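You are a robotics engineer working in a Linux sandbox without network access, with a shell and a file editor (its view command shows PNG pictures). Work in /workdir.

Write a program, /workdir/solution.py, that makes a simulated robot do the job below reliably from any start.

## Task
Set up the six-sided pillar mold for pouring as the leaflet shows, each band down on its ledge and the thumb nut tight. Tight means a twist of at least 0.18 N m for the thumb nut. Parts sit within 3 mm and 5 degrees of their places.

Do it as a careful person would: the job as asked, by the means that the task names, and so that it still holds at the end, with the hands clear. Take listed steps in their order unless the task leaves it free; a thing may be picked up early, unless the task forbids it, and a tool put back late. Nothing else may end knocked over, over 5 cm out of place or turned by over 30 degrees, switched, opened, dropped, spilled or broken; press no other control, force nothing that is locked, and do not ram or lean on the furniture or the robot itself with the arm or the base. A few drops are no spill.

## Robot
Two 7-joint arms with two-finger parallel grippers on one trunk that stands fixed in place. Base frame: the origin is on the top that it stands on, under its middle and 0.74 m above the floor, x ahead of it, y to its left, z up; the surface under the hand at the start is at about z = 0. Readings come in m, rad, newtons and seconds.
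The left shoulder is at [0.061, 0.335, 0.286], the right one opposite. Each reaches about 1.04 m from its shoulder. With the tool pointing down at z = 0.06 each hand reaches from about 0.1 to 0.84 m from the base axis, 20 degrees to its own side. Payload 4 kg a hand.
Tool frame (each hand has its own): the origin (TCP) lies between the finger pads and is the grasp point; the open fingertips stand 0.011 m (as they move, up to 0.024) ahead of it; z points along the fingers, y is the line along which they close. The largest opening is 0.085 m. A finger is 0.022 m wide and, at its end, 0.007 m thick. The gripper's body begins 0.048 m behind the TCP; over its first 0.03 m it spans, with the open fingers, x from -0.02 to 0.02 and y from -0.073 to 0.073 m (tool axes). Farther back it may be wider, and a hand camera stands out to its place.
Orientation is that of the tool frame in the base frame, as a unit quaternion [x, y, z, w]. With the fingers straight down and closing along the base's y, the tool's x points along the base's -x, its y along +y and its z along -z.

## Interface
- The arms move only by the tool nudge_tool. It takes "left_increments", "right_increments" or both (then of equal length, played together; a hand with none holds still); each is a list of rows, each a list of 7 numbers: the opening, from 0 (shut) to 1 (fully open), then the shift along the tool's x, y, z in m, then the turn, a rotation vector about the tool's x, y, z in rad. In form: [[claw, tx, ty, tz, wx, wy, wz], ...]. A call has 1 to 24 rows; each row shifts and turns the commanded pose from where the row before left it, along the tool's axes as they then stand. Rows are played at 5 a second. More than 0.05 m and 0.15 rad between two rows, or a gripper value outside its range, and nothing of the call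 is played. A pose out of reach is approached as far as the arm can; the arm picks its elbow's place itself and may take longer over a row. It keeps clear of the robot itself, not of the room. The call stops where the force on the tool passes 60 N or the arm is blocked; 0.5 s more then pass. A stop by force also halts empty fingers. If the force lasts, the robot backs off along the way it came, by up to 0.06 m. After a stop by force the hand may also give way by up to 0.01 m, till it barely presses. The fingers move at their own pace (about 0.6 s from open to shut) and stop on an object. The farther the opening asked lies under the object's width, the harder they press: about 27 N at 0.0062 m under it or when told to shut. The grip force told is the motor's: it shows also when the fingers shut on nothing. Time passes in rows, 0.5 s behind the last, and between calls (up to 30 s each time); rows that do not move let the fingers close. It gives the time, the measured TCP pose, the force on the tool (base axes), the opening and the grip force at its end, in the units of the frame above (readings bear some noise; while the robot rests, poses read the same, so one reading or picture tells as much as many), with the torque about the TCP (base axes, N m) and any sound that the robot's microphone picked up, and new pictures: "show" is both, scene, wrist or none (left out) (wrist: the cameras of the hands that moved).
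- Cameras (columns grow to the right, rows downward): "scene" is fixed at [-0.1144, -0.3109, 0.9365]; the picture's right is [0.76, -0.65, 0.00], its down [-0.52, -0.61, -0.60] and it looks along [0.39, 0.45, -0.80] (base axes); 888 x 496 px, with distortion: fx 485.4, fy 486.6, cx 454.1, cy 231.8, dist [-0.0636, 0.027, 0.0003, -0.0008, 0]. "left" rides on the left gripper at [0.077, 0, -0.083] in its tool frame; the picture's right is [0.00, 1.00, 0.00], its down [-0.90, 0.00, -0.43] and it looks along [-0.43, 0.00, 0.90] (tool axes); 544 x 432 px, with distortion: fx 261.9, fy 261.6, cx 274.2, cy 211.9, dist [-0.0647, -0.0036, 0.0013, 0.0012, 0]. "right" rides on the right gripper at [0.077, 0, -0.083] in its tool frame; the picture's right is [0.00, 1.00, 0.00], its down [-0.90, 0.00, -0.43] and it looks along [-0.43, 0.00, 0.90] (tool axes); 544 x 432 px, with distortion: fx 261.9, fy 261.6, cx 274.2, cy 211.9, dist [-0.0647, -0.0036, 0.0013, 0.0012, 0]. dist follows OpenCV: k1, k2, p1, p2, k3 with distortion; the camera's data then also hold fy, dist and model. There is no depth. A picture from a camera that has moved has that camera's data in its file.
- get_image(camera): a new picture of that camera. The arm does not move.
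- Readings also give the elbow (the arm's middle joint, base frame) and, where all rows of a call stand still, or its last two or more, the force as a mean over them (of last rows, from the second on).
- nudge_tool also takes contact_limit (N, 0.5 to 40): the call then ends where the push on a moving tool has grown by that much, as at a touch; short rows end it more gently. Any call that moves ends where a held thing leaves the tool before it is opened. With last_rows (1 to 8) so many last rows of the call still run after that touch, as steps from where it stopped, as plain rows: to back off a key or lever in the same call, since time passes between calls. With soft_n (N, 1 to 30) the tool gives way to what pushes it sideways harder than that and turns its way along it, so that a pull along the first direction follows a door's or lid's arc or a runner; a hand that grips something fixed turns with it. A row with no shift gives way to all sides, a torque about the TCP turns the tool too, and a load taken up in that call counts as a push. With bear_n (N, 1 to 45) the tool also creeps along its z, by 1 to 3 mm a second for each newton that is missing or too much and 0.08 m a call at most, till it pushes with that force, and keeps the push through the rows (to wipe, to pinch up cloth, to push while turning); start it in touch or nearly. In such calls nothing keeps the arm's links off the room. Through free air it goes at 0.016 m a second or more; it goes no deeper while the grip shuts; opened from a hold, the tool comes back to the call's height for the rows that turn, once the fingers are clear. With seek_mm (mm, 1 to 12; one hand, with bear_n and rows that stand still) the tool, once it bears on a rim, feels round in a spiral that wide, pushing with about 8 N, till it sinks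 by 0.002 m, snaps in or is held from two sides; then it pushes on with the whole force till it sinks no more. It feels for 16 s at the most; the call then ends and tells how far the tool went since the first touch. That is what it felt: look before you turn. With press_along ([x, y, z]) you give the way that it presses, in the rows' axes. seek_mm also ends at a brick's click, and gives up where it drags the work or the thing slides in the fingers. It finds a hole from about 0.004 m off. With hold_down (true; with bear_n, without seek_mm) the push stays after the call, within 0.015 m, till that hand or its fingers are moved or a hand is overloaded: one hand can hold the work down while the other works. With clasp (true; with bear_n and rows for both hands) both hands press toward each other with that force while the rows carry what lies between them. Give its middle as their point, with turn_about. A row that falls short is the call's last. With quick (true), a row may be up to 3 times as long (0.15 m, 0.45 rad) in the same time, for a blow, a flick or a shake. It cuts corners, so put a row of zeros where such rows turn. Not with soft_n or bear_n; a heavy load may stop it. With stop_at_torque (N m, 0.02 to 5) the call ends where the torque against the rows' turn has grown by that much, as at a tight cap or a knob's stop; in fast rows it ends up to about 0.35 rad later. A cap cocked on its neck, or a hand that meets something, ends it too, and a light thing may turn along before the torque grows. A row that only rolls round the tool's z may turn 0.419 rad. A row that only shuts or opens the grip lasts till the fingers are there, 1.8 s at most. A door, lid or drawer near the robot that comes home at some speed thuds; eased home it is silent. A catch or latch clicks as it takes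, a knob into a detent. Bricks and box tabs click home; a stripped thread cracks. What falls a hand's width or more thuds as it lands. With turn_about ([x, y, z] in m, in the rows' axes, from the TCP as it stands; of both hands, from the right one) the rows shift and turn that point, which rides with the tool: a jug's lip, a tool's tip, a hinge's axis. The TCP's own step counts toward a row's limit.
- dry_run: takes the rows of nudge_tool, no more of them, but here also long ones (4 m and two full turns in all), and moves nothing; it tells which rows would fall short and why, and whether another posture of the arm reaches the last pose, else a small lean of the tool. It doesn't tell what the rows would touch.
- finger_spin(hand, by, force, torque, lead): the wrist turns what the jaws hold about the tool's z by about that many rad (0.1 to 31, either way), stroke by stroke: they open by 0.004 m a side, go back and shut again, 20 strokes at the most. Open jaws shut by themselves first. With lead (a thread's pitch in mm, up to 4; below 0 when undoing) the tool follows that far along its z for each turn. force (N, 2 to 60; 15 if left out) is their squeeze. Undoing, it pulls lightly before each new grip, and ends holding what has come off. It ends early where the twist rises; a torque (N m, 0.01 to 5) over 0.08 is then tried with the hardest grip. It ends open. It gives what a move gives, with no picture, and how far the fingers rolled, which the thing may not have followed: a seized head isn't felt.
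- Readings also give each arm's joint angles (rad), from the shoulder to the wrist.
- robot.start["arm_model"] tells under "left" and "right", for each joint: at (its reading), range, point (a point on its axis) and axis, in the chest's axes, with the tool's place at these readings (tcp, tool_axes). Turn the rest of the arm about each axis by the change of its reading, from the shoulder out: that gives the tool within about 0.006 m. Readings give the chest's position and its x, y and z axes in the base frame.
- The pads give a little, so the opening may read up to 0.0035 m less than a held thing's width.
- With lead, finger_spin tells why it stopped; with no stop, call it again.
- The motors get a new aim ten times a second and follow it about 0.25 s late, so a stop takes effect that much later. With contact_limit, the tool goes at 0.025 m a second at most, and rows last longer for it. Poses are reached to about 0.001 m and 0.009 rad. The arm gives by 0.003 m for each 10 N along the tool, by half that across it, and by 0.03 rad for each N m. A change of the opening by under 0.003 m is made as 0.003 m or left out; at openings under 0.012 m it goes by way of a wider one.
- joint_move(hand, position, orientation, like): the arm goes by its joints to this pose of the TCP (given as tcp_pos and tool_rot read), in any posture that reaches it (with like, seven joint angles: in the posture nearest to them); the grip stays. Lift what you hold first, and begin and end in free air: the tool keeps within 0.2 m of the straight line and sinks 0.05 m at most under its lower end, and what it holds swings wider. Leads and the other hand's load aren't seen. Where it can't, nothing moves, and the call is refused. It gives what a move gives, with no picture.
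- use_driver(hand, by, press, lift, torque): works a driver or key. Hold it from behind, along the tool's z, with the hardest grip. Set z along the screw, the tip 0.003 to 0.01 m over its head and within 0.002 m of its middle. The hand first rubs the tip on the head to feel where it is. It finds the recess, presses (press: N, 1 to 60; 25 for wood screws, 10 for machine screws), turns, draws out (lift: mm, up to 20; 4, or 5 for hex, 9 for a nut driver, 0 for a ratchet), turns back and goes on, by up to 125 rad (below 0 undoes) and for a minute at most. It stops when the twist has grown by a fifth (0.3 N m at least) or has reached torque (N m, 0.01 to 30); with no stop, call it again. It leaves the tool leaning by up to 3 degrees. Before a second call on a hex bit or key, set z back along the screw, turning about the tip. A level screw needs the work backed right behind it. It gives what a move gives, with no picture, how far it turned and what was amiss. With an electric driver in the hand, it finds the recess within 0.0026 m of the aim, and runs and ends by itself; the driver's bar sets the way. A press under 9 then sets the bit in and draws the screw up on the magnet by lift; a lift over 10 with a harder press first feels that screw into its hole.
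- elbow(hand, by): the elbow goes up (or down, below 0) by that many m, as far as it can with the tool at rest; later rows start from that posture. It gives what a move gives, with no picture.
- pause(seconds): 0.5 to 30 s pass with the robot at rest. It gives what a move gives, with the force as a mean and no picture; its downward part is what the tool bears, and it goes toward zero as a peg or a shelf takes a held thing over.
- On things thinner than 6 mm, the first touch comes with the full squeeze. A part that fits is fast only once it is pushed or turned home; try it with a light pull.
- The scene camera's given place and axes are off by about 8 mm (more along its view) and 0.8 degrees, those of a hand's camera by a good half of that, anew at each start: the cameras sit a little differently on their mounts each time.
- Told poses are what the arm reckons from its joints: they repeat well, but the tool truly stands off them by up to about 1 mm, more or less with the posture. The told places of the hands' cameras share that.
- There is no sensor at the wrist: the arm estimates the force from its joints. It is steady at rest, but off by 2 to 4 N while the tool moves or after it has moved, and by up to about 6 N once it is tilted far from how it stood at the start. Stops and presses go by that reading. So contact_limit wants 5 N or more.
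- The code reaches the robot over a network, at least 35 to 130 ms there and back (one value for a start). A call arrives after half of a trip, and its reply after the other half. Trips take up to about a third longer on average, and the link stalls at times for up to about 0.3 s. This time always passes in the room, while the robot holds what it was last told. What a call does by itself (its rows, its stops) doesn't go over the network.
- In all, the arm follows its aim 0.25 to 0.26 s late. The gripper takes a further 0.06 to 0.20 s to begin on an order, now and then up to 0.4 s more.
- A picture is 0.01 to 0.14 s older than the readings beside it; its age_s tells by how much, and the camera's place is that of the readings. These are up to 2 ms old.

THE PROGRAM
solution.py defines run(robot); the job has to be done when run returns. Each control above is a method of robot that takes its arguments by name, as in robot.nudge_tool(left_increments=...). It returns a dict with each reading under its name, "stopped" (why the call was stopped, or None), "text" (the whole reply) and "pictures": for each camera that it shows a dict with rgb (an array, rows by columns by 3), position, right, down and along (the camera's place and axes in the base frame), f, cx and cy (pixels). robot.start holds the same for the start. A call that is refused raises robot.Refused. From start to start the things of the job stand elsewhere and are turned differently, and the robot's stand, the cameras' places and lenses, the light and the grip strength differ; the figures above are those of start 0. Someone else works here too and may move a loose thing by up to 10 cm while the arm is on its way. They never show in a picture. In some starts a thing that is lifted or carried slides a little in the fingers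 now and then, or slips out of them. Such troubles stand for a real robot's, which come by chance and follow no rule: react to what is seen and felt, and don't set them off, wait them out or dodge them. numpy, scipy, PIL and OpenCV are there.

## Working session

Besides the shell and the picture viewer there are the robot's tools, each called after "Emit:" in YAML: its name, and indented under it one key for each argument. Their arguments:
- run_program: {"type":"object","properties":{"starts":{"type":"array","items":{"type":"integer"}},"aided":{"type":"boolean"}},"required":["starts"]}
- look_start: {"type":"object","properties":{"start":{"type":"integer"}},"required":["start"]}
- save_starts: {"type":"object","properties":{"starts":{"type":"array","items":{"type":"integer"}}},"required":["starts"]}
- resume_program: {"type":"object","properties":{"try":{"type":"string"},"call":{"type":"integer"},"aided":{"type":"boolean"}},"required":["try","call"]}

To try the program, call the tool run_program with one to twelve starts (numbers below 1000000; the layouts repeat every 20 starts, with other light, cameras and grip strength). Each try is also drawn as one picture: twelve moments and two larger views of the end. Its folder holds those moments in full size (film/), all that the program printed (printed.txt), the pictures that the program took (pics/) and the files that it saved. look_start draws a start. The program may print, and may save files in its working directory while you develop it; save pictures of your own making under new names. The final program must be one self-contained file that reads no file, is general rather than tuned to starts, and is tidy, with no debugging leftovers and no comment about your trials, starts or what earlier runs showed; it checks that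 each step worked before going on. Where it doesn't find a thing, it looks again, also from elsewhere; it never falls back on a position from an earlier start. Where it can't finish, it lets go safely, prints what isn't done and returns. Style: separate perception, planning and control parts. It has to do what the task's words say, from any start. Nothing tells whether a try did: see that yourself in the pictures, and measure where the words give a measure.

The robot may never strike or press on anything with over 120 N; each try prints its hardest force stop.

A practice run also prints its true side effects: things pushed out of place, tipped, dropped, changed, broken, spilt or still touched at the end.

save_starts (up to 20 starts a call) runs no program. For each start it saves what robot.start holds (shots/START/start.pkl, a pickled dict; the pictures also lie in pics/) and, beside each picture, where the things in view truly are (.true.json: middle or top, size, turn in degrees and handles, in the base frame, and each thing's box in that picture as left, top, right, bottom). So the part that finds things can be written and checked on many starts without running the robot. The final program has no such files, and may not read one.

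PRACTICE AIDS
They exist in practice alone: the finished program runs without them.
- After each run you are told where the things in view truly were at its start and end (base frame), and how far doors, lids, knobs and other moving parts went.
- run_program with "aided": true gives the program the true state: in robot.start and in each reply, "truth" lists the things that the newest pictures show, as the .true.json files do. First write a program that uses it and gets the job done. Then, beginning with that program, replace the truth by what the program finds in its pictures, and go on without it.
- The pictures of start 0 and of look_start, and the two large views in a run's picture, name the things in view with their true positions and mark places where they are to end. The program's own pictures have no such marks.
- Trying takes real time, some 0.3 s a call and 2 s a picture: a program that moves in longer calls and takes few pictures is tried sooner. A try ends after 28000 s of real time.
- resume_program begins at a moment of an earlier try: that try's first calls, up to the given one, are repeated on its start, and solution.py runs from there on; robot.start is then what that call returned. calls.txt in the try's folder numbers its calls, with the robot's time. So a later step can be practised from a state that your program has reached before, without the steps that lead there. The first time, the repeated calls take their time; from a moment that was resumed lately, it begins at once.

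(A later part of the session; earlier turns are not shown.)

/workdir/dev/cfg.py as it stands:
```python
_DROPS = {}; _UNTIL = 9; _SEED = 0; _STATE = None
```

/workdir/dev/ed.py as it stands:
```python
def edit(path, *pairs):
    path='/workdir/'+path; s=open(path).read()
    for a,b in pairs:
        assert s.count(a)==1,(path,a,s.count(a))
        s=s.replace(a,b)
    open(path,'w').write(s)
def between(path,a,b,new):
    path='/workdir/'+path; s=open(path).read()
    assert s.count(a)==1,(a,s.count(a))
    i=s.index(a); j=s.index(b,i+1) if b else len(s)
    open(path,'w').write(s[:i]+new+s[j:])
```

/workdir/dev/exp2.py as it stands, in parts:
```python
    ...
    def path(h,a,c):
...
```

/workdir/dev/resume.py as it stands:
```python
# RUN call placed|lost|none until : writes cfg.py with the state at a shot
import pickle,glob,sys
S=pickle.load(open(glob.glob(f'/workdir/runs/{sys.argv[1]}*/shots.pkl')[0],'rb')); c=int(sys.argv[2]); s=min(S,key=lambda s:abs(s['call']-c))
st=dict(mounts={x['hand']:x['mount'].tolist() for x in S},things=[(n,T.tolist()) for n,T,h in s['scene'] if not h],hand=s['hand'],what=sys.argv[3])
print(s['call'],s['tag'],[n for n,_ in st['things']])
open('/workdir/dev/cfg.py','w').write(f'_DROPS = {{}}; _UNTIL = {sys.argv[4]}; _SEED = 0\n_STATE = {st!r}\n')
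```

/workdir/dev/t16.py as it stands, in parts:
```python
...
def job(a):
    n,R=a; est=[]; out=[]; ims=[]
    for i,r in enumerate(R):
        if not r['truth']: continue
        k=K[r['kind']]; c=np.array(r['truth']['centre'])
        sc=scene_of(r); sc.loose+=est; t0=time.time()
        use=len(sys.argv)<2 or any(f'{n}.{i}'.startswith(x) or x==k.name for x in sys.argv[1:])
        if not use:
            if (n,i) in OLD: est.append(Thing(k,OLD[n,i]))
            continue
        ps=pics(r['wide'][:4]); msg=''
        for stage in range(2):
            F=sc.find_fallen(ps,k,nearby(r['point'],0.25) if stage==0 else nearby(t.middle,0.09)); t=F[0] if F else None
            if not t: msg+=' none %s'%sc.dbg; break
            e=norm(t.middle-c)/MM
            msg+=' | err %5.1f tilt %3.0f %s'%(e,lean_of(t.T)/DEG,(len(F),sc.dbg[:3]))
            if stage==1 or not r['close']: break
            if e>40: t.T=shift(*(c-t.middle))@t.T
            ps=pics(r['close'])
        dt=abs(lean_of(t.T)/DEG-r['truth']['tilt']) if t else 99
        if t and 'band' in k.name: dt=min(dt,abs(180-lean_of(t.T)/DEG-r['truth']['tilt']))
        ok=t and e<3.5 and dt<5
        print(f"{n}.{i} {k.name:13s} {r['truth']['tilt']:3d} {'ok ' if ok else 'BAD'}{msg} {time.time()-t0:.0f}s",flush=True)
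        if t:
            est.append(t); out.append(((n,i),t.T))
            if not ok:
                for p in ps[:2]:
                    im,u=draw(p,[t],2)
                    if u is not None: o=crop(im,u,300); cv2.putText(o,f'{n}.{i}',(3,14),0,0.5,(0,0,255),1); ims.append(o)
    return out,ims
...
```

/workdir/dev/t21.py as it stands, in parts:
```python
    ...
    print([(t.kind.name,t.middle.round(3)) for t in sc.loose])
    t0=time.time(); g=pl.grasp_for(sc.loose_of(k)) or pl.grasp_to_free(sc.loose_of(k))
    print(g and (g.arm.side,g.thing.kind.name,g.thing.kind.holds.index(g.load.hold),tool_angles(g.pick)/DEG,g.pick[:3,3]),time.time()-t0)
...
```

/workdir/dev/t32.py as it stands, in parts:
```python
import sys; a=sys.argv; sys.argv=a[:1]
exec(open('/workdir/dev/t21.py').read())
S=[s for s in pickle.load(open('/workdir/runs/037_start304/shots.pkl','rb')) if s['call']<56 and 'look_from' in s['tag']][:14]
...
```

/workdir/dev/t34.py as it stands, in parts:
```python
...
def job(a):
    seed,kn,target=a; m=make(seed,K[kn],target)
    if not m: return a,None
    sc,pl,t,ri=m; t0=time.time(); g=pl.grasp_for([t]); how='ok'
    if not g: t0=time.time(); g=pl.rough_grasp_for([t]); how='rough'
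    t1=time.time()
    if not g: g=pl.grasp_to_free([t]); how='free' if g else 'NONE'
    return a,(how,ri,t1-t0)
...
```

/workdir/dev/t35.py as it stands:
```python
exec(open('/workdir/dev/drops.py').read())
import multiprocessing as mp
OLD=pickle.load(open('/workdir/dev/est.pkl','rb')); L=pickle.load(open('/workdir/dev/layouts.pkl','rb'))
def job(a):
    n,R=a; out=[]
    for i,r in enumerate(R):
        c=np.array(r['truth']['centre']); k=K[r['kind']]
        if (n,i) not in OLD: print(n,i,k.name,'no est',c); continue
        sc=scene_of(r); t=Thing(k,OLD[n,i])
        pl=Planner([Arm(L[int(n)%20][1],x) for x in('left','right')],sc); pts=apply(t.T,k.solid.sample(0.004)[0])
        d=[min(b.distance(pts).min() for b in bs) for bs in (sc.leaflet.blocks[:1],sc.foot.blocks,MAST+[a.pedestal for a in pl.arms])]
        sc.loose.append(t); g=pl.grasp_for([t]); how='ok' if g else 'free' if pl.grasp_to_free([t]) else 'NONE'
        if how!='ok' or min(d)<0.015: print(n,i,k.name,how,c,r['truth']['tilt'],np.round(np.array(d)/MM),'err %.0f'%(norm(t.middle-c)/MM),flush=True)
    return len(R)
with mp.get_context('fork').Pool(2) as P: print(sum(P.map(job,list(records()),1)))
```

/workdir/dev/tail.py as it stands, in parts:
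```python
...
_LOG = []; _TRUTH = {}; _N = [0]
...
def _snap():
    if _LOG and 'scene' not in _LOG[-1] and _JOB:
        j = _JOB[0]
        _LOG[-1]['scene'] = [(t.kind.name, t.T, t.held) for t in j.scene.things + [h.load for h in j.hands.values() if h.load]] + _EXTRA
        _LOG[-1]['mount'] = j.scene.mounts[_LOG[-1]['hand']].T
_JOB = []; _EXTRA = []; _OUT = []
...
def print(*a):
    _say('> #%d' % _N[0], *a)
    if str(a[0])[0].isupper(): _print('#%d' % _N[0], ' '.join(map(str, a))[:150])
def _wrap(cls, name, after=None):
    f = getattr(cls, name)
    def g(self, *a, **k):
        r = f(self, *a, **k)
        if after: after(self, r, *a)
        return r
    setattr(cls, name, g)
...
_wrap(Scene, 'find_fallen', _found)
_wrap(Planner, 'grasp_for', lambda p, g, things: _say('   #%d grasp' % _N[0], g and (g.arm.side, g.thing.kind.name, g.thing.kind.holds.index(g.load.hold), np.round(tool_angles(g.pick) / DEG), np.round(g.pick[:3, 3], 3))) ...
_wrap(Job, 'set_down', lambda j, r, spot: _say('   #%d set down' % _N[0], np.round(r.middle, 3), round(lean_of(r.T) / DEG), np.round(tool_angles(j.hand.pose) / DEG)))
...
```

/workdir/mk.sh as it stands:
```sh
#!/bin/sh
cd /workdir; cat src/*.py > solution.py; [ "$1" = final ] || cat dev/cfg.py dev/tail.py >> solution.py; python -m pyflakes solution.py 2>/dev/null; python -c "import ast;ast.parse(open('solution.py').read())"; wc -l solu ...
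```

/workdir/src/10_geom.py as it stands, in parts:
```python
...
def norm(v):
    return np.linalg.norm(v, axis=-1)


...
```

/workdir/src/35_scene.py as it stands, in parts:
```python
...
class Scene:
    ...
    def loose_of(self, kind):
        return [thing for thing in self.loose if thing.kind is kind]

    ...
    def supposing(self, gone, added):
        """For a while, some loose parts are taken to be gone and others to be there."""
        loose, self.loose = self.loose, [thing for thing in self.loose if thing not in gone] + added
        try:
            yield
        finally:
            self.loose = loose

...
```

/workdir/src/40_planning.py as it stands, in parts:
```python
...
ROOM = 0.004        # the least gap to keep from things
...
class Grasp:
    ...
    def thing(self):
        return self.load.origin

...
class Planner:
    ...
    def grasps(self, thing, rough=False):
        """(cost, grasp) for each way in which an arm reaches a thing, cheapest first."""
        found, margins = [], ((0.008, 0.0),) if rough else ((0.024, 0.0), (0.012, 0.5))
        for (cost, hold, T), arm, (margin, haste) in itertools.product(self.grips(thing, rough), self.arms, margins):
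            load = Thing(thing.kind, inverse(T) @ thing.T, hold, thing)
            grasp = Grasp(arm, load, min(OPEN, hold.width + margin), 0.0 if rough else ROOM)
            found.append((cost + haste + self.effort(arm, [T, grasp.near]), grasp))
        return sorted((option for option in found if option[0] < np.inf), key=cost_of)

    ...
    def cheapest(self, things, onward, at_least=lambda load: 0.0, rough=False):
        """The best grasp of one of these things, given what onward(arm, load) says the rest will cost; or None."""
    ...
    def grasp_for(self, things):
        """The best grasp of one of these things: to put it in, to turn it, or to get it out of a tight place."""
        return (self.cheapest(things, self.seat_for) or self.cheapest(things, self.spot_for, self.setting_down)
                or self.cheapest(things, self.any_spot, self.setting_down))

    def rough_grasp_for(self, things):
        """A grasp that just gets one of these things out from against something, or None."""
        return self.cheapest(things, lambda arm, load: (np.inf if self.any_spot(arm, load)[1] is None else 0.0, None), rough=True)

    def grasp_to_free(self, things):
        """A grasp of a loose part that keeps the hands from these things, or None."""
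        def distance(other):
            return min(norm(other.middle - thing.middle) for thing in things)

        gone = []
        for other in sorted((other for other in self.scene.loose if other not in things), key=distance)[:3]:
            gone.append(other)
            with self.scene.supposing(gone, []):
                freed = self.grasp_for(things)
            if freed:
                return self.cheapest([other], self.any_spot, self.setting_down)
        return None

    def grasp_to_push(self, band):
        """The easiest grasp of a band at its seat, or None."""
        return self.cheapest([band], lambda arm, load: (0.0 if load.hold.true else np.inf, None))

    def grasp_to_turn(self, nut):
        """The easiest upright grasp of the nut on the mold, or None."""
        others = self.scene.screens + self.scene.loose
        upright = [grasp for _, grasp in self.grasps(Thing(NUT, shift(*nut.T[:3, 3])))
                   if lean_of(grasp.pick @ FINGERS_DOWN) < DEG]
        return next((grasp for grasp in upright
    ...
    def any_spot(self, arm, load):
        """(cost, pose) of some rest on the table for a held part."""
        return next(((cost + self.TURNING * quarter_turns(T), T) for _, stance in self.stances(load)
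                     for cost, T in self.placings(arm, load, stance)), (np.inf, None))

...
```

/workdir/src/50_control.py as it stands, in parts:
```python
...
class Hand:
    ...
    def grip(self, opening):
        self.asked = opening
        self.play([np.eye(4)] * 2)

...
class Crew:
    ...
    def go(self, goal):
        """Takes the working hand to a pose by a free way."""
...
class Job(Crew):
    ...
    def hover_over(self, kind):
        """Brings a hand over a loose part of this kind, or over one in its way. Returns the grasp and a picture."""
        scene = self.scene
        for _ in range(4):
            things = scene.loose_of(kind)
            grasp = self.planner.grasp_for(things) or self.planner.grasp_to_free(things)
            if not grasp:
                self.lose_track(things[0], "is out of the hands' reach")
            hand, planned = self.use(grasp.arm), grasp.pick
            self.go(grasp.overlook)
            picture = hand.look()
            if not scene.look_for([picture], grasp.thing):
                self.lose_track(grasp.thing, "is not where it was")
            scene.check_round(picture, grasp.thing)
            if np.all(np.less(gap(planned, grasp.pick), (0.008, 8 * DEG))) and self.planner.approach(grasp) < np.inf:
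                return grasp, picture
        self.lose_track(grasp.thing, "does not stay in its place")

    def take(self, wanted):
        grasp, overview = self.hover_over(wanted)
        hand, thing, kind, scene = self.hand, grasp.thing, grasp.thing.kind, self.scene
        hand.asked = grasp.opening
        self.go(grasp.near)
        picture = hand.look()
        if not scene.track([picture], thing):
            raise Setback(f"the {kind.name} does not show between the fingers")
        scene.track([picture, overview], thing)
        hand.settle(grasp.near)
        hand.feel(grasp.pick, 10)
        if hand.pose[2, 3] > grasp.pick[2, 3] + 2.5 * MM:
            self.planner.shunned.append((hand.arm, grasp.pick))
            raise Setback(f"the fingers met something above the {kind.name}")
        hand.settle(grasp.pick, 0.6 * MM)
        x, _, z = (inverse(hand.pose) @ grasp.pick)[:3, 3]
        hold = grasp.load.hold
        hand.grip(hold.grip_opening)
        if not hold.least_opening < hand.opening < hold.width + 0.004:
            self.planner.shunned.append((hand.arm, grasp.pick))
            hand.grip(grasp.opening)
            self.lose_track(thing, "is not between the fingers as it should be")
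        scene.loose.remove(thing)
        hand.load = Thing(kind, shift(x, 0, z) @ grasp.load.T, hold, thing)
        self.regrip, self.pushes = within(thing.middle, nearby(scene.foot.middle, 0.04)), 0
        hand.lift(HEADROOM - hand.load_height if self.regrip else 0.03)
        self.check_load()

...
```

```bash
cd /workdir; python - <<'E'
import sys,re; sys.path.insert(0,'dev')
from ed import *
between('src/40_planning.py','    def rough_grasp_for(self, things):','    def grasp_to_push(','''    def rough_grasp_for(self, things):
        """A grasp that just gets one of these things out from against something, or None."""
        def onward(arm, load):
            return 0.0 if self.any_spot(arm, load)[1] is not None else np.inf, None

        return self.cheapest(things, onward, rough=True)

    def grasp_to_free(self, things, find_grasp):
        """A grasp of a loose part without which a grasp of these things would be found, or None."""
        def distance(other):
            return min(norm(other.middle - thing.middle) for thing in things)

        gone = []
        for other in sorted((other for other in self.scene.loose if other not in things), key=distance)[:3]:
            gone.append(other)
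            with self.scene.supposing(gone, []):
                freed = distance(other) < 0.3 and find_grasp(things)
            if freed:
                return self.cheapest([other], self.any_spot, self.setting_down)
        return None

    def next_grasp(self, things):
        """The grasp that brings one of these things nearer to its seat, or None."""
        return (self.grasp_for(things) or self.grasp_to_free(things, self.grasp_for)
                or self.rough_grasp_for(things) or self.grasp_to_free(things, self.rough_grasp_for))

''')
edit('src/40_planning.py',('0.0 if rough else ROOM','0.001 if rough else ROOM'))
edit('src/50_control.py',('self.planner.grasp_for(things) or self.planner.grasp_to_free(things)','self.planner.next_grasp(things)'),
('''        hand.asked = grasp.opening
        self.go(grasp.near)
        picture''','''        hand.grip(grasp.opening)
        self.go(grasp.near)
        picture'''))
edit('dev/t34.py',("g=pl.grasp_to_free([t]); how","g=pl.next_grasp([t]); how"))
edit('dev/t21.py',("pl.grasp_for(sc.loose_of(k)) or pl.grasp_to_free(sc.loose_of(k))","pl.next_grasp(sc.loose_of(k))"),("g.thing.kind.holds.index(g.load.hold)","g.load.hold.point,g.load.hold.true,g.room"))
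edit('dev/tail.py',("_wrap(Planner, 'grasp_for'","_wrap(Planner, 'next_grasp'"),("g.thing.kind.holds.index(g.load.hold)","g.load.hold.point, g.load.hold.true, g.room"))
edit('dev/t35.py',("        c=np.array","        if not r['truth']: continue\n        c=np.array"),("'free' if pl.grasp_to_free([t])","'other' if pl.next_grasp([t])"))
E
export OMP_NUM_THREADS=1; python dev/t21.py 048_start318 87 "wick pin" | head -3;  timeout 560 python dev/t34.py robot all 20
```

```text
[('wide band', array([ 0.205, -0.27 ,  0.008])), ('narrow band', array([ 0.396, -0.147,  0.008])), ('thumb nut', array([ 0.138, -0.031,  0.01 ])), ('seal', array([0.201, 0.323, 0.012])), ('centering cap', array([0.307, 0.213, 0.007])), ('mold half', array([0.212, 0.187, 0.055])), ('mold half', array([0.317, 0.302, 0.055]))]
robot wick pin {'free': 1, 'ok': 13, 'rough': 4, 'NONE': 2} t max 14.6 fails (seed,rest) [(11, 0), (19, 1)]
robot seal {'free': 1, 'NONE': 5, 'ok': 12, 'rough': 2} t max 3.4 fails (seed,rest) [(1, 1), (2, 2), (6, 1), (12, 1), (19, 1)]
robot mold half {'rough': 11, 'ok': 7, 'NONE': 2} t max 2.1 fails (seed,rest) [(7, 4), (19, 2)]
robot wide band {'rough': 9, 'ok': 9, 'NONE': 2} t max 3.1 fails (seed,rest) [(2, 1), (19, 1)]
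robot narrow band {'NONE': 3, 'ok': 9, 'rough': 8} t max 3.0 fails (seed,rest) [(0, 1), (2, 1), (19, 1)]
robot centering cap {'ok': 15, 'rough': 3, 'NONE': 2} t max 3.1 fails (seed,rest) [(6, 1), (19, 1)]
robot thumb nut {'rough': 4, 'NONE': 9, 'ok': 7} t max 4.0 fails (seed,rest) [(1, 1), (2, 3), (3, 3), (8, 2), (11, 0), (12, 2), (16, 2), (17, 2), (19, 2)]Traceback (most recent call last):
  File "/workdir/dev/t21.py", line 18, in <module>
    t0=time.time(); g=pl.next_grasp(sc.loose_of(k))
                      ~~~~~~~~~~~~~^^^^^^^^^^^^^^^^
  File "/workdir/src/40_planning.py", line 362, in next_grasp
    return (self.grasp_for(things) or self.grasp_to_free(things, self.grasp_for)
                                      ~~~~~~~~~~~~~~~~~~^^^^^^^^^^^^^^^^^^^^^^^^
  File "/workdir/src/40_planning.py", line 352, in grasp_to_free
    for other in sorted((other for other in self.scene.loose if other not in things), key=distance)[:3]:
                 ~~~~~~^^^^^^^^^^^^^^^^^^^^^^^^^^^^^^^^^^^^^^^^^^^^^^^^^^^^^^^^^^^^^^^^^^^^^^^^^^^^
  File "/workdir/src/40_planning.py", line 349, in distance
    return min(norm(other.middle - thing.middle) for thing in things)
ValueError: min() iterable argument is empty
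```

```bash
cd /workdir; export OMP_NUM_THREADS=1; python dev/t21.py 048_start318 82 "wick pin" | head -3; python dev/resume.py 048_start318 71 lost 0; ./mk.sh
```

```text
[('wide band', array([ 0.205, -0.27 ,  0.008])), ('narrow band', array([ 0.396, -0.147,  0.008])), ('thumb nut', array([ 0.138, -0.031,  0.01 ])), ('seal', array([0.201, 0.323, 0.012])), ('centering cap', array([0.307, 0.213, 0.007])), ('mold half', array([0.212, 0.187, 0.055])), ('mold half', array([0.317, 0.302, 0.055])), ('wick pin', array([0.392, 0.102, 0.013]))]
('left', 'wick pin', array([0.   , 0.   , 0.025]), False, 0.001, array([-102.215,    0.   ,    0.   ]), array([0.384, 0.064, 0.037])) 20.008892059326172
(np.float64(20.81176460630553), array([[-1.   ,  0.   , -0.   ,  0.47 ],
71 next_move deliver check_load look ['leaflet', 'foot', 'wide band', 'narrow band', 'thumb nut', 'seal', 'centering cap', 'mold half', 'mold half']
2404 solution.py
```

Emit:
resume_program:
  try: "048_start318"
  call: 71

```text
start 318: the program ran to its end; ended at 920 s after 359 calls; force stops 0; side effects: none; picture: runs/049_start318/film.png
truly, at the start (base frame, m): mold foot middle [0.267, -0.016, 0.015], turned 4.0 degrees; wick pin middle [0.031, 0.139, 0.064], turned 160.0 degrees; mold seal middle [0.201, 0.321, 0.012], turned 10.0 degrees; mold half middle [0.317, 0.301, 0.055], turned 1.0 degrees; mold half middle [0.212, 0.186, 0.055], turned -59.0 degrees; wide band middle [0.206, -0.268, 0.008], turned 154.0 degrees; narrow band middle [0.396, -0.146, 0.008], turned 61.0 degrees; centering cap middle [0.307, 0.212, 0.008], turned 38.0 degrees; thumb nut middle [0.139, -0.031, 0.01], turned 172.0 degrees; leaflet middle [0.504, 0.184, 0.133], turned -94.0 degrees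; fall candle middle [0.835, 0.258, 0.084], turned -81.0 degrees
truly, at the end (base frame, m): mold foot middle [0.267, -0.016, 0.015], turned 4.0 degrees; wick pin middle [0.267, -0.016, 0.078], turned -117.0 degrees; mold seal middle [0.201, 0.321, 0.012], turned 10.0 degrees; mold half middle [0.317, 0.301, 0.055], turned 1.0 degrees; mold half middle [0.212, 0.186, 0.055], turned -59.0 degrees; wide band middle [0.206, -0.268, 0.008], turned 154.0 degrees; narrow band middle [0.396, -0.146, 0.008], turned 61.0 degrees; centering cap middle [0.307, 0.212, 0.008], turned 38.0 degrees; thumb nut middle [0.139, -0.031, 0.01], turned 172.0 degrees
#122 Setback: the wick pin is not seated.
#198 Setback: the wick pin is not seated.
#279 Setback: the wick pin is not seated.
Traceback (most recent call last):
  File "solution.py", line 2392, in run
    try: job.run()
         ~~~~~~~^^
  File "solution.py", line 1901, in run
    self.build()
    ~~~~~~~~~~^^
  File "solution.py", line 1916, in build
    self.next_move(ORDER[step])
    ~~~~~~~~~~~~~~^^^^^^^^^^^^^
  File "solution.py", line 2364, in _b
    if len(self.scene.built) > _UNTIL: raise KeyError('end of test')
                                       ^^^^^^^^^^^^^^^^^^^^^^^^^^^^^
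KeyError: 'end of test'
```

```bash
cd /workdir; cut -c1-190 runs/049_start318/log.txt | head -90
```

```text
   #8 found wick pin 4  [(array([0.391, 0.102, 0.013]), 100)]
   #14 found wick pin 3  [(array([0.391, 0.102, 0.013]), 100)]
   #14 grasp ('left', 'wick pin', array([0.   , 0.   , 0.025]), False, 0.001, array([-102.,    0.,    0.]), array([0.383, 0.064, 0.037]))
   #16 track wick pin True [378.5  39.9] -12.1 agr 0.58
   #16 track narrow band False [ 396.1 -147.3] 1.0 agr 0.00
   #17 grip 0.0130 -> 0.0131 F 0.0
   #19 track wick pin True [378.4  40.5] -12.0 agr 0.60
   #19 track wick pin True [378.3  40.4] -12.1 agr 0.62
   #24 feel left [-0.5  0.3 -0.6] F [ 1.4 -1.3  1.7]
   #29 grip 0.0000 -> 0.0048 F 17.4
   #31 load wick pin True agr 0.61 open 0.0048 drift [0. 0. 0.] [0. 0. 0.]
   #34 load wick pin True agr 0.65 open 0.0048 drift [ 0.1  0.1 -0.2] [ 0.2 -0.2 -0. ]
   #39 feel left [ 0.9 -0.8  4.1] F [0.2 1.9 5.8]
   #40 grip 0.0160 -> 0.0160 F 0.1
   #41 set down [ 0.47  -0.27   0.013] 100 [89.  0. -0.]
   #47 found wick pin 3  [(array([ 0.471, -0.27 ,  0.013]), 100)]
   #47 grasp ('right', 'wick pin', array([0.  , 0.  , 0.05]), False, 0.004, array([-90.,  36.,  -0.]), array([ 0.471, -0.266,  0.029]))
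   #53 track wick pin True [ 469.5 -204.1] 179.8 agr 0.64
   #54 grip 0.0290 -> 0.0294 F 0.0
   #56 track wick pin True [ 470.  -203.3] 179.6 agr 0.69
   #56 track wick pin True [ 470.  -203.4] 179.6 agr 0.71
   #61 feel left [ 0.4 -0.4 -0.5] F [1.5 0.5 0.4]
   #65 grip 0.0000 -> 0.0048 F 17.7
   #67 load wick pin True agr 0.54 open 0.0048 drift [0. 0. 0.] [0. 0. 0.]
   #71 load wick pin True agr 0.52 open 0.0048 drift [ 0.5 -0.1 -0.8] [0.  0.2 0.1]
   #76 feel left [0.1 1.1 1. ] F [ 1.  -1.6  1.6]
   #77 grip 0.0160 -> 0.0160 F 0.0
   #78 set down [ 0.53  -0.12   0.064] 0 [  0. -63.  -0.]
   #91 found wick pin 3  [(array([ 0.53 , -0.119,  0.074]), 0), (array([ 0.52 , -0.033,  0.015]), 101)]
   #91 grasp ('right', 'wick pin', array([0.  , 0.  , 0.09]), True, 0.004, array([-63.,   0.,   0.]), array([ 0.53 , -0.119,  0.117]))
   #93 track wick pin True [ 529.8 -118. ] -151.2 agr 0.60
   #94 grip 0.0290 -> 0.0291 F 0.0
   #96 track wick pin True [ 530.  -118.3] -151.5 agr 0.56
   #96 track wick pin True [ 529.7 -118. ] -152.7 agr 0.61
   #99 feel left [ 0.3  0.4 -0.2] F [ 0.8 -1.   0.6]
   #100 grip 0.0000 -> 0.0048 F 17.4
   #102 load wick pin True agr 0.69 open 0.0048 drift [0. 0. 0.] [0. 0. 0.]
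   #105 load wick pin True agr 0.74 open 0.0048 drift [ 0.9 -0.  -0.9] [-0.  -0.2 -2.5]
   #105 track foot True [267.2 -18.9] 4.1 agr 0.64
   #110 feel left [0.2 0.2 0.6] F [ 0.7 -1.7  0.5]
   #111 load wick pin True agr 0.74 open 0.0048 drift [ 1.3  0.  -1.5] [-0.  -0.3 -3. ]
   #111 track foot True [267.  -18.4] 4.1 agr 0.68
   #116 feel left [ 1.  -0.2  1.7] F [ 1.8 -1.4  5.5]
   #117 grip 0.0160 -> 0.0160 F 0.0
   #122 track foot True [266.9 -19.1] 4.0 agr 0.56
> #122 wick pin: [ 0.1  0.6 11.8] mm [0.5 0.1 0.4]
> #122 Setback: the wick pin is not seated.
   #130 found wick pin 4  [(array([ 0.267, -0.014,  0.09 ]), 1)]
   #137 found wick pin 3  [(array([ 0.267, -0.014,  0.084]), 2)]
   #137 grasp ('right', 'wick pin', array([0.  , 0.  , 0.09]), True, 0.004, array([94.,  0.,  0.]), array([ 0.267, -0.015,  0.127]))
   #139 track wick pin True [267.  -15.9] 63.5 agr 0.40
   #139 track centering cap False [307.1 213.2] 38.2 agr 0.00
   #139 track mold half False [199.2 179.9] -59.2 agr 0.00
   #140 grip 0.0290 -> 0.0294 F 0.0
   #142 track wick pin True [266.8 -16.1] 65.0 agr 0.43
   #142 track wick pin True [266.8 -16.3] 64.9 agr 0.46
   #147 feel left [-0.5 -0.6 -0.2] F [ 1.1 -0.1  1.6]
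   #149 grip 0.0000 -> 0.0048 F 17.1
   #151 load wick pin True agr 0.61 open 0.0048 drift [0. 0. 0.] [0. 0. 0.]
   #154 load wick pin True agr 0.70 open 0.0048 drift [-1.1 -0.1  2.3] [ 0.1  0.7 -0. ]
   #157 feel left [ 0.5 -0.1  5.2] F [ 0.5 -0.9  0.9]
   #158 grip 0.0160 -> 0.0160 F 0.1
   #159 set down [ 0.47  -0.27   0.064] 0 [-60.   4.  -0.]
   #165 found wick pin 3  [(array([ 0.471, -0.273,  0.071]), 0)]
   #165 grasp ('right', 'wick pin', array([0.  , 0.  , 0.09]), True, 0.004, array([31.,  0., -0.]), array([ 0.471, -0.273,  0.114]))
   #167 track wick pin True [ 469.8 -273.6] -149.3 agr 0.63
   #168 grip 0.0290 -> 0.0294 F 0.1
   #170 track wick pin True [ 470.5 -273.2] -146.7 agr 0.61
   #170 track wick pin True [ 469.9 -273.6] -148.4 agr 0.66
   #175 feel left [ 0.3  0.3 -1. ] F [0.2 0.4 1.1]
   #180 grip 0.0000 -> 0.0048 F 17.3
   #182 load wick pin True agr 0.75 open 0.0048 drift [0. 0. 0.] [0. 0. 0.]
   #184 load wick pin True agr 0.75 open 0.0048 drift [ 0.1 -0.1 -0.4] [ 0.1 -0.2 -0. ]
   #184 track foot True [265.9 -18.4] 4.0 agr 0.70
   #186 feel left [-0.3 -0.4  0.1] F [1.  0.3 1.3]
   #187 load wick pin True agr 0.74 open 0.0048 drift [ 0.2 -0.1 -0.6] [ 0.1 -0.2 -0. ]
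   #187 track foot True [265.6 -18.7] 3.9 agr 0.72
   #192 feel left [0.5 0.4 0.4] F [0.5 0.  3.1]
   #193 grip 0.0160 -> 0.0160 F 0.1
   #198 track foot True [265.2 -18.2] 4.5 agr 0.58
> #198 wick pin: [-0.3  0.1 11.4] mm [-0.2  0.3  0.3]
> #198 Setback: the wick pin is not seated.
   #206 found wick pin 4  [(array([ 0.266, -0.014,  0.085]), 3)]
   #213 found wick pin 3  [(array([ 0.267, -0.015,  0.083]), 1)]
   #213 grasp ('right', 'wick pin', array([0.  , 0.  , 0.09]), True, 0.004, array([92., -0.,  0.]), array([ 0.267, -0.016,  0.126]))
   #215 track wick pin True [267.  -17.4] 177.7 agr 0.51
   #215 track centering cap False [307.1 213.2] 38.2 agr 0.00
   #215 track mold half False [199.2 179.9] -59.2 agr 0.00
   #216 grip 0.0290 -> 0.0291 F 0.0
   #218 track wick pin True [266.9 -17.7] 179.9 agr 0.44
```

```bash
cd /workdir; python - <<'E'
import pickle,numpy as np
S=pickle.load(open('/workdir/runs/048_start318/shots.pkl','rb'))
print([(s['call'],s['hand'],np.round(s['mount'][:3,3]*1000,1).tolist()) for s in S if s['hand']=='right'][-2:])
import sys; sys.path.insert(0,'dev')
from ed import *
edit('dev/tail.py',("        _LOG[-1]['mount'] =","        _LOG[-1]['mounts'] = {k: m.T for k, m in j.scene.mounts.items()}\n        _LOG[-1]['mount'] ="))
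edit('dev/resume.py',("mounts={x['hand']:x['mount'].tolist() for x in S}","mounts={k:T.tolist() for k,T in S[-1]['mounts'].items()}"))
E
for r in 048_start322 041_start316 037_start209 037_start304; do echo == $r; grep -B7 -A14 -m1 -E "thumb nut is not in the hand" runs/$r/log.txt | cut -c1-170; done; grep -c . runs/041_start316/printed.txt; sed -n '138,144p' runs/041_start316/log.txt | cut -c1-200
```

```text
[(39, 'right', [77.0, 0.0, -83.0]), (42, 'right', [77.0, 0.0, -83.0])]
== 048_start322
   #330 track thumb nut True [151.7 101.5] 1.6 agr 0.66
   #335 feel left [-0.5  0.4 -0.6] F [-1.2 -0.9 -0.9]
   #340 grip 0.0000 -> 0.0275 F 24.9
   #342 load thumb nut True agr 0.57 open 0.0275 drift [0. 0. 0.] [0. 0. 0.]
   #343 SOUND heard: thud
   #343 nudge_tool stopped: stopped in row 5 (right hand): the held thing left the tool; the commanded pose is now the measured one [-0.4 -0.5  1.8]
> #343 Setback: the right hand was stopped: stopped in row 5 (right hand): the held thing left the tool; the commanded pose is now the measured one.
> #344 Setback: the thumb nut is not in the hand.
   #345 grip 0.0125 -> 0.0128 F 0.1
   #349 track foot True [393.  24.] -11.6 agr 0.52
   #360 found thumb nut 4  [(array([0.22 , 0.104, 0.01 ]), 180)]
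   #366 found thumb nut 3  [(array([0.219, 0.104, 0.01 ]), 180)]
   #366 grasp ('left', 'thumb nut', 2, array([ 7., 36., -0.]), array([0.229, 0.105, 0.028]))
   #371 track thumb nut True [220.3 103.5] 172.9 agr 0.64
   #373 track thumb nut True [219.1 103.5] -178.6 agr 0.67
   #373 track thumb nut True [219.2 103.5] -172.1 agr 0.71
   #377 feel left [-0.6 -0.4 -0.4] F [-0.6 -1.8  1.9]
   #382 grip 0.0000 -> 0.0281 F 24.8
   #384 load thumb nut True agr 0.55 open 0.0281 drift [0. 0. 0.] [0. 0. 0.]
   #388 load thumb nut True agr 0.52 open 0.0281 drift [-0.2 -0.2  0.1] [0.1 0.4 0. ]
   #393 feel left [ 1.1 -0.3  2.2] F [4.  0.9 3.1]
   #394 grip 0.0436 -> 0.0435 F 0.0
== 041_start316
== 037_start209
   #331 track thumb nut True [ 360.2 -225. ] 20.3 agr 0.80
   #336 feel left [-0.1 -0.8 -0.5] F [-0.9 -0.2 -1.3]
   #338 grip 0.0000 -> 0.0275 F 20.8
   #340 load thumb nut True agr 0.68 open 0.0275 drift [0. 0. 0.] [0. 0. 0.]
   #341 SOUND heard: thud
   #341 nudge_tool stopped: stopped in row 5 (left hand): the held thing left the tool; the commanded pose is now the measured one [-0.4 -1.4 -0.6]
> #341 Setback: the left hand was stopped: stopped in row 5 (left hand): the held thing left the tool; the commanded pose is now the measured one.
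> #342 Setback: the thumb nut is not in the hand.
   #343 grip 0.0125 -> 0.0127 F 0.0
   #352 found thumb nut 4 ['0:535/0.84/0.15', '177:266/0.55/0.15', '51:150/0.59/0.40', '90:18/0.25/0.36'] [(array([ 0.362, -0.227,  0.01 ]), 0)]
   #359 found thumb nut 3 ['0:564/0.81/0.20', '6:448/0.77/0.21', '179:309/0.56/0.20', '51:208/0.50/0.28', '89:120/0.37/0.26'] [(array([ 0.362, -0.227,  0.01 ]), 0)]
   #359 grasp ('left', 'thumb nut', 0, array([-62.,   0.,  -0.]), array([ 0.362, -0.227,  0.03 ]))
   #361 track thumb nut True [ 361.8 -226.9] 175.0 agr 0.74
   #363 track thumb nut True [ 361.5 -226.3] 168.0 agr 0.77
   #363 track thumb nut True [ 361.5 -226.3] 166.6 agr 0.82
   #368 feel left [ 0.   0.1 -0.8] F [-2.7 -0.3 -0.5]
   #372 grip 0.0000 -> 0.0280 F 20.6
   #374 load thumb nut True agr 0.68 open 0.0280 drift [0. 0. 0.] [0. 0. 0.]
   #376 load thumb nut True agr 0.74 open 0.0280 drift [ 0.1 -0.  -0.1] [-0.  -0.1  0. ]
   #376 track foot True [361.8  -3.4] 14.8 agr 0.66
   #379 feel left [-1.   0.   0.4] F [-1.7 -1.3 -1.2]
   #380 load thumb nut True agr 0.75 open 0.0280 drift [ 0.1  0.  -0.1] [-0.1 -0.   0.2]
== 037_start304
   #334 track thumb nut True [724.4  78.6] -3.1 agr 0.87
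   #339 feel left [-0.5 -0.4 -0.1] F [ 0.  -0.8  0.8]
   #342 grip 0.0000 -> 0.0272 F 33.8
   #344 load thumb nut True agr 0.80 open 0.0272 drift [0. 0. 0.] [0. 0. 0.]
   #345 SOUND heard: thud
   #345 nudge_tool stopped: stopped in row 11 (left hand): the held thing left the tool; the commanded pose is now the measured one [-1.2  1.2  1.3]
> #345 Setback: the left hand was stopped: stopped in row 11 (left hand): the held thing left the tool; the commanded pose is now the measured one.
> #346 Setback: the thumb nut is not in the hand.
   #347 grip 0.0125 -> 0.0128 F 0.1
   #355 found thumb nut 4 ['0:181/0.68/0.44', '180:169/0.58/0.37', '51:166/0.67/0.46', '89:51/0.37/0.43', '90:-1/0.01/0.88'] [(array([0.513, 0.11 , 0.01 ]), 0)]
   #362 found thumb nut 3 ['179:407/0.70/0.27', '0:182/0.58/0.44', '51:174/0.53/0.41', '77:90/0.43/0.52', '89:52/0.31/0.50'] [(array([0.51 , 0.111, 0.01 ]), 180)]
   #362 grasp ('right', 'thumb nut', 5, array([ 95., -46.,  -0.]), array([0.511, 0.099, 0.027]))
   #365 track thumb nut True [508.3 112.4] 0.0 agr 0.46
   #368 track thumb nut True [508.5 111.5] -0.2 agr 0.45
   #368 track thumb nut True [508.5 111.6] 90.0 agr 0.48
   #373 feel left [-0.1 -0.2  0.3] F [ 0.1  4.2 -0.4]
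   #374 grip 0.0000 -> 0.0272 F 33.4
   #376 load thumb nut True agr 0.41 open 0.0272 drift [0. 0. 0.] [0. 0. 0.]
   #379 load thumb nut True agr 0.44 open 0.0272 drift [ 0.3  0.2 -0.9] [-0.1  2.3 -0.3]
   #384 feel left [-0.2 -0.1  2.6] F [-1.5  0.9  2.7]
   #385 grip 0.0436 -> 0.0445 F 0.0
   #386 set down [ 0.23  -0.09   0.014] 90 [ 96.  48. -24.]
3
   #361 load thumb nut True agr 0.62 open 0.0281 drift [0. 0. 0.] [0. 0. 0.]
   #363 load thumb nut True agr 0.63 open 0.0281 drift [-0.9  0.4  0.3] [-0.1 -1.   0.1]
   #369 feel left [-0.1 -0.3  4. ] F [-0.5 -1.4  0.6]
   #370 grip 0.0436 -> 0.0435 F 0.1
   #371 set down [ 0.32 -0.18  0.01] 0 [30.  8. -0.]
   #378 found thumb nut 3 ['0:654/0.81/0.16', '179:341/0.57/0.16', '51:205/0.49/0.26', '90:79/0.30/0.22'] [(array([ 0.32, -0.18,  0.01]), 0)]
   #382 track foot True [349.4   3.2] 30.7 agr 0.68
```

```bash
cd /workdir; ls; cat dev/cfg.py | head -c 300; echo; wc -l src/*.py; cat mk.sh; awk 'length>120{print FILENAME": "FNR}' src/*.py
```

```text
dev
mk.sh
pics
runs
shots
solution.py
src
src_v1
start0
tab.py
view
_DROPS = {}; _UNTIL = 0; _SEED = 0
_STATE = {'mounts': {'left': [[-0.004034038213545405, -0.9022141031836658, -0.4312695659934576, 0.07284513293302522], [0.9999877822075082, -0.0024074597770186315, -0.004317357192921516, 3.0664903955397254e-05], [0.0028569164147537046, -0.4312817132152901, 0.9022127
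    19 src/00_head.py
   249 src/10_geom.py
   246 src/20_models.py
   372 src/30_perception.py
   282 src/35_scene.py
   479 src/40_planning.py
   650 src/50_control.py
  2297 total
#!/bin/sh
cd /workdir; cat src/*.py > solution.py; [ "$1" = final ] || cat dev/cfg.py dev/tail.py >> solution.py; python -m pyflakes solution.py 2>/dev/null; python -c "import ast;ast.parse(open('solution.py').read())"; wc -l solution.py
src/20_models.py: 130
src/40_planning.py: 124
```

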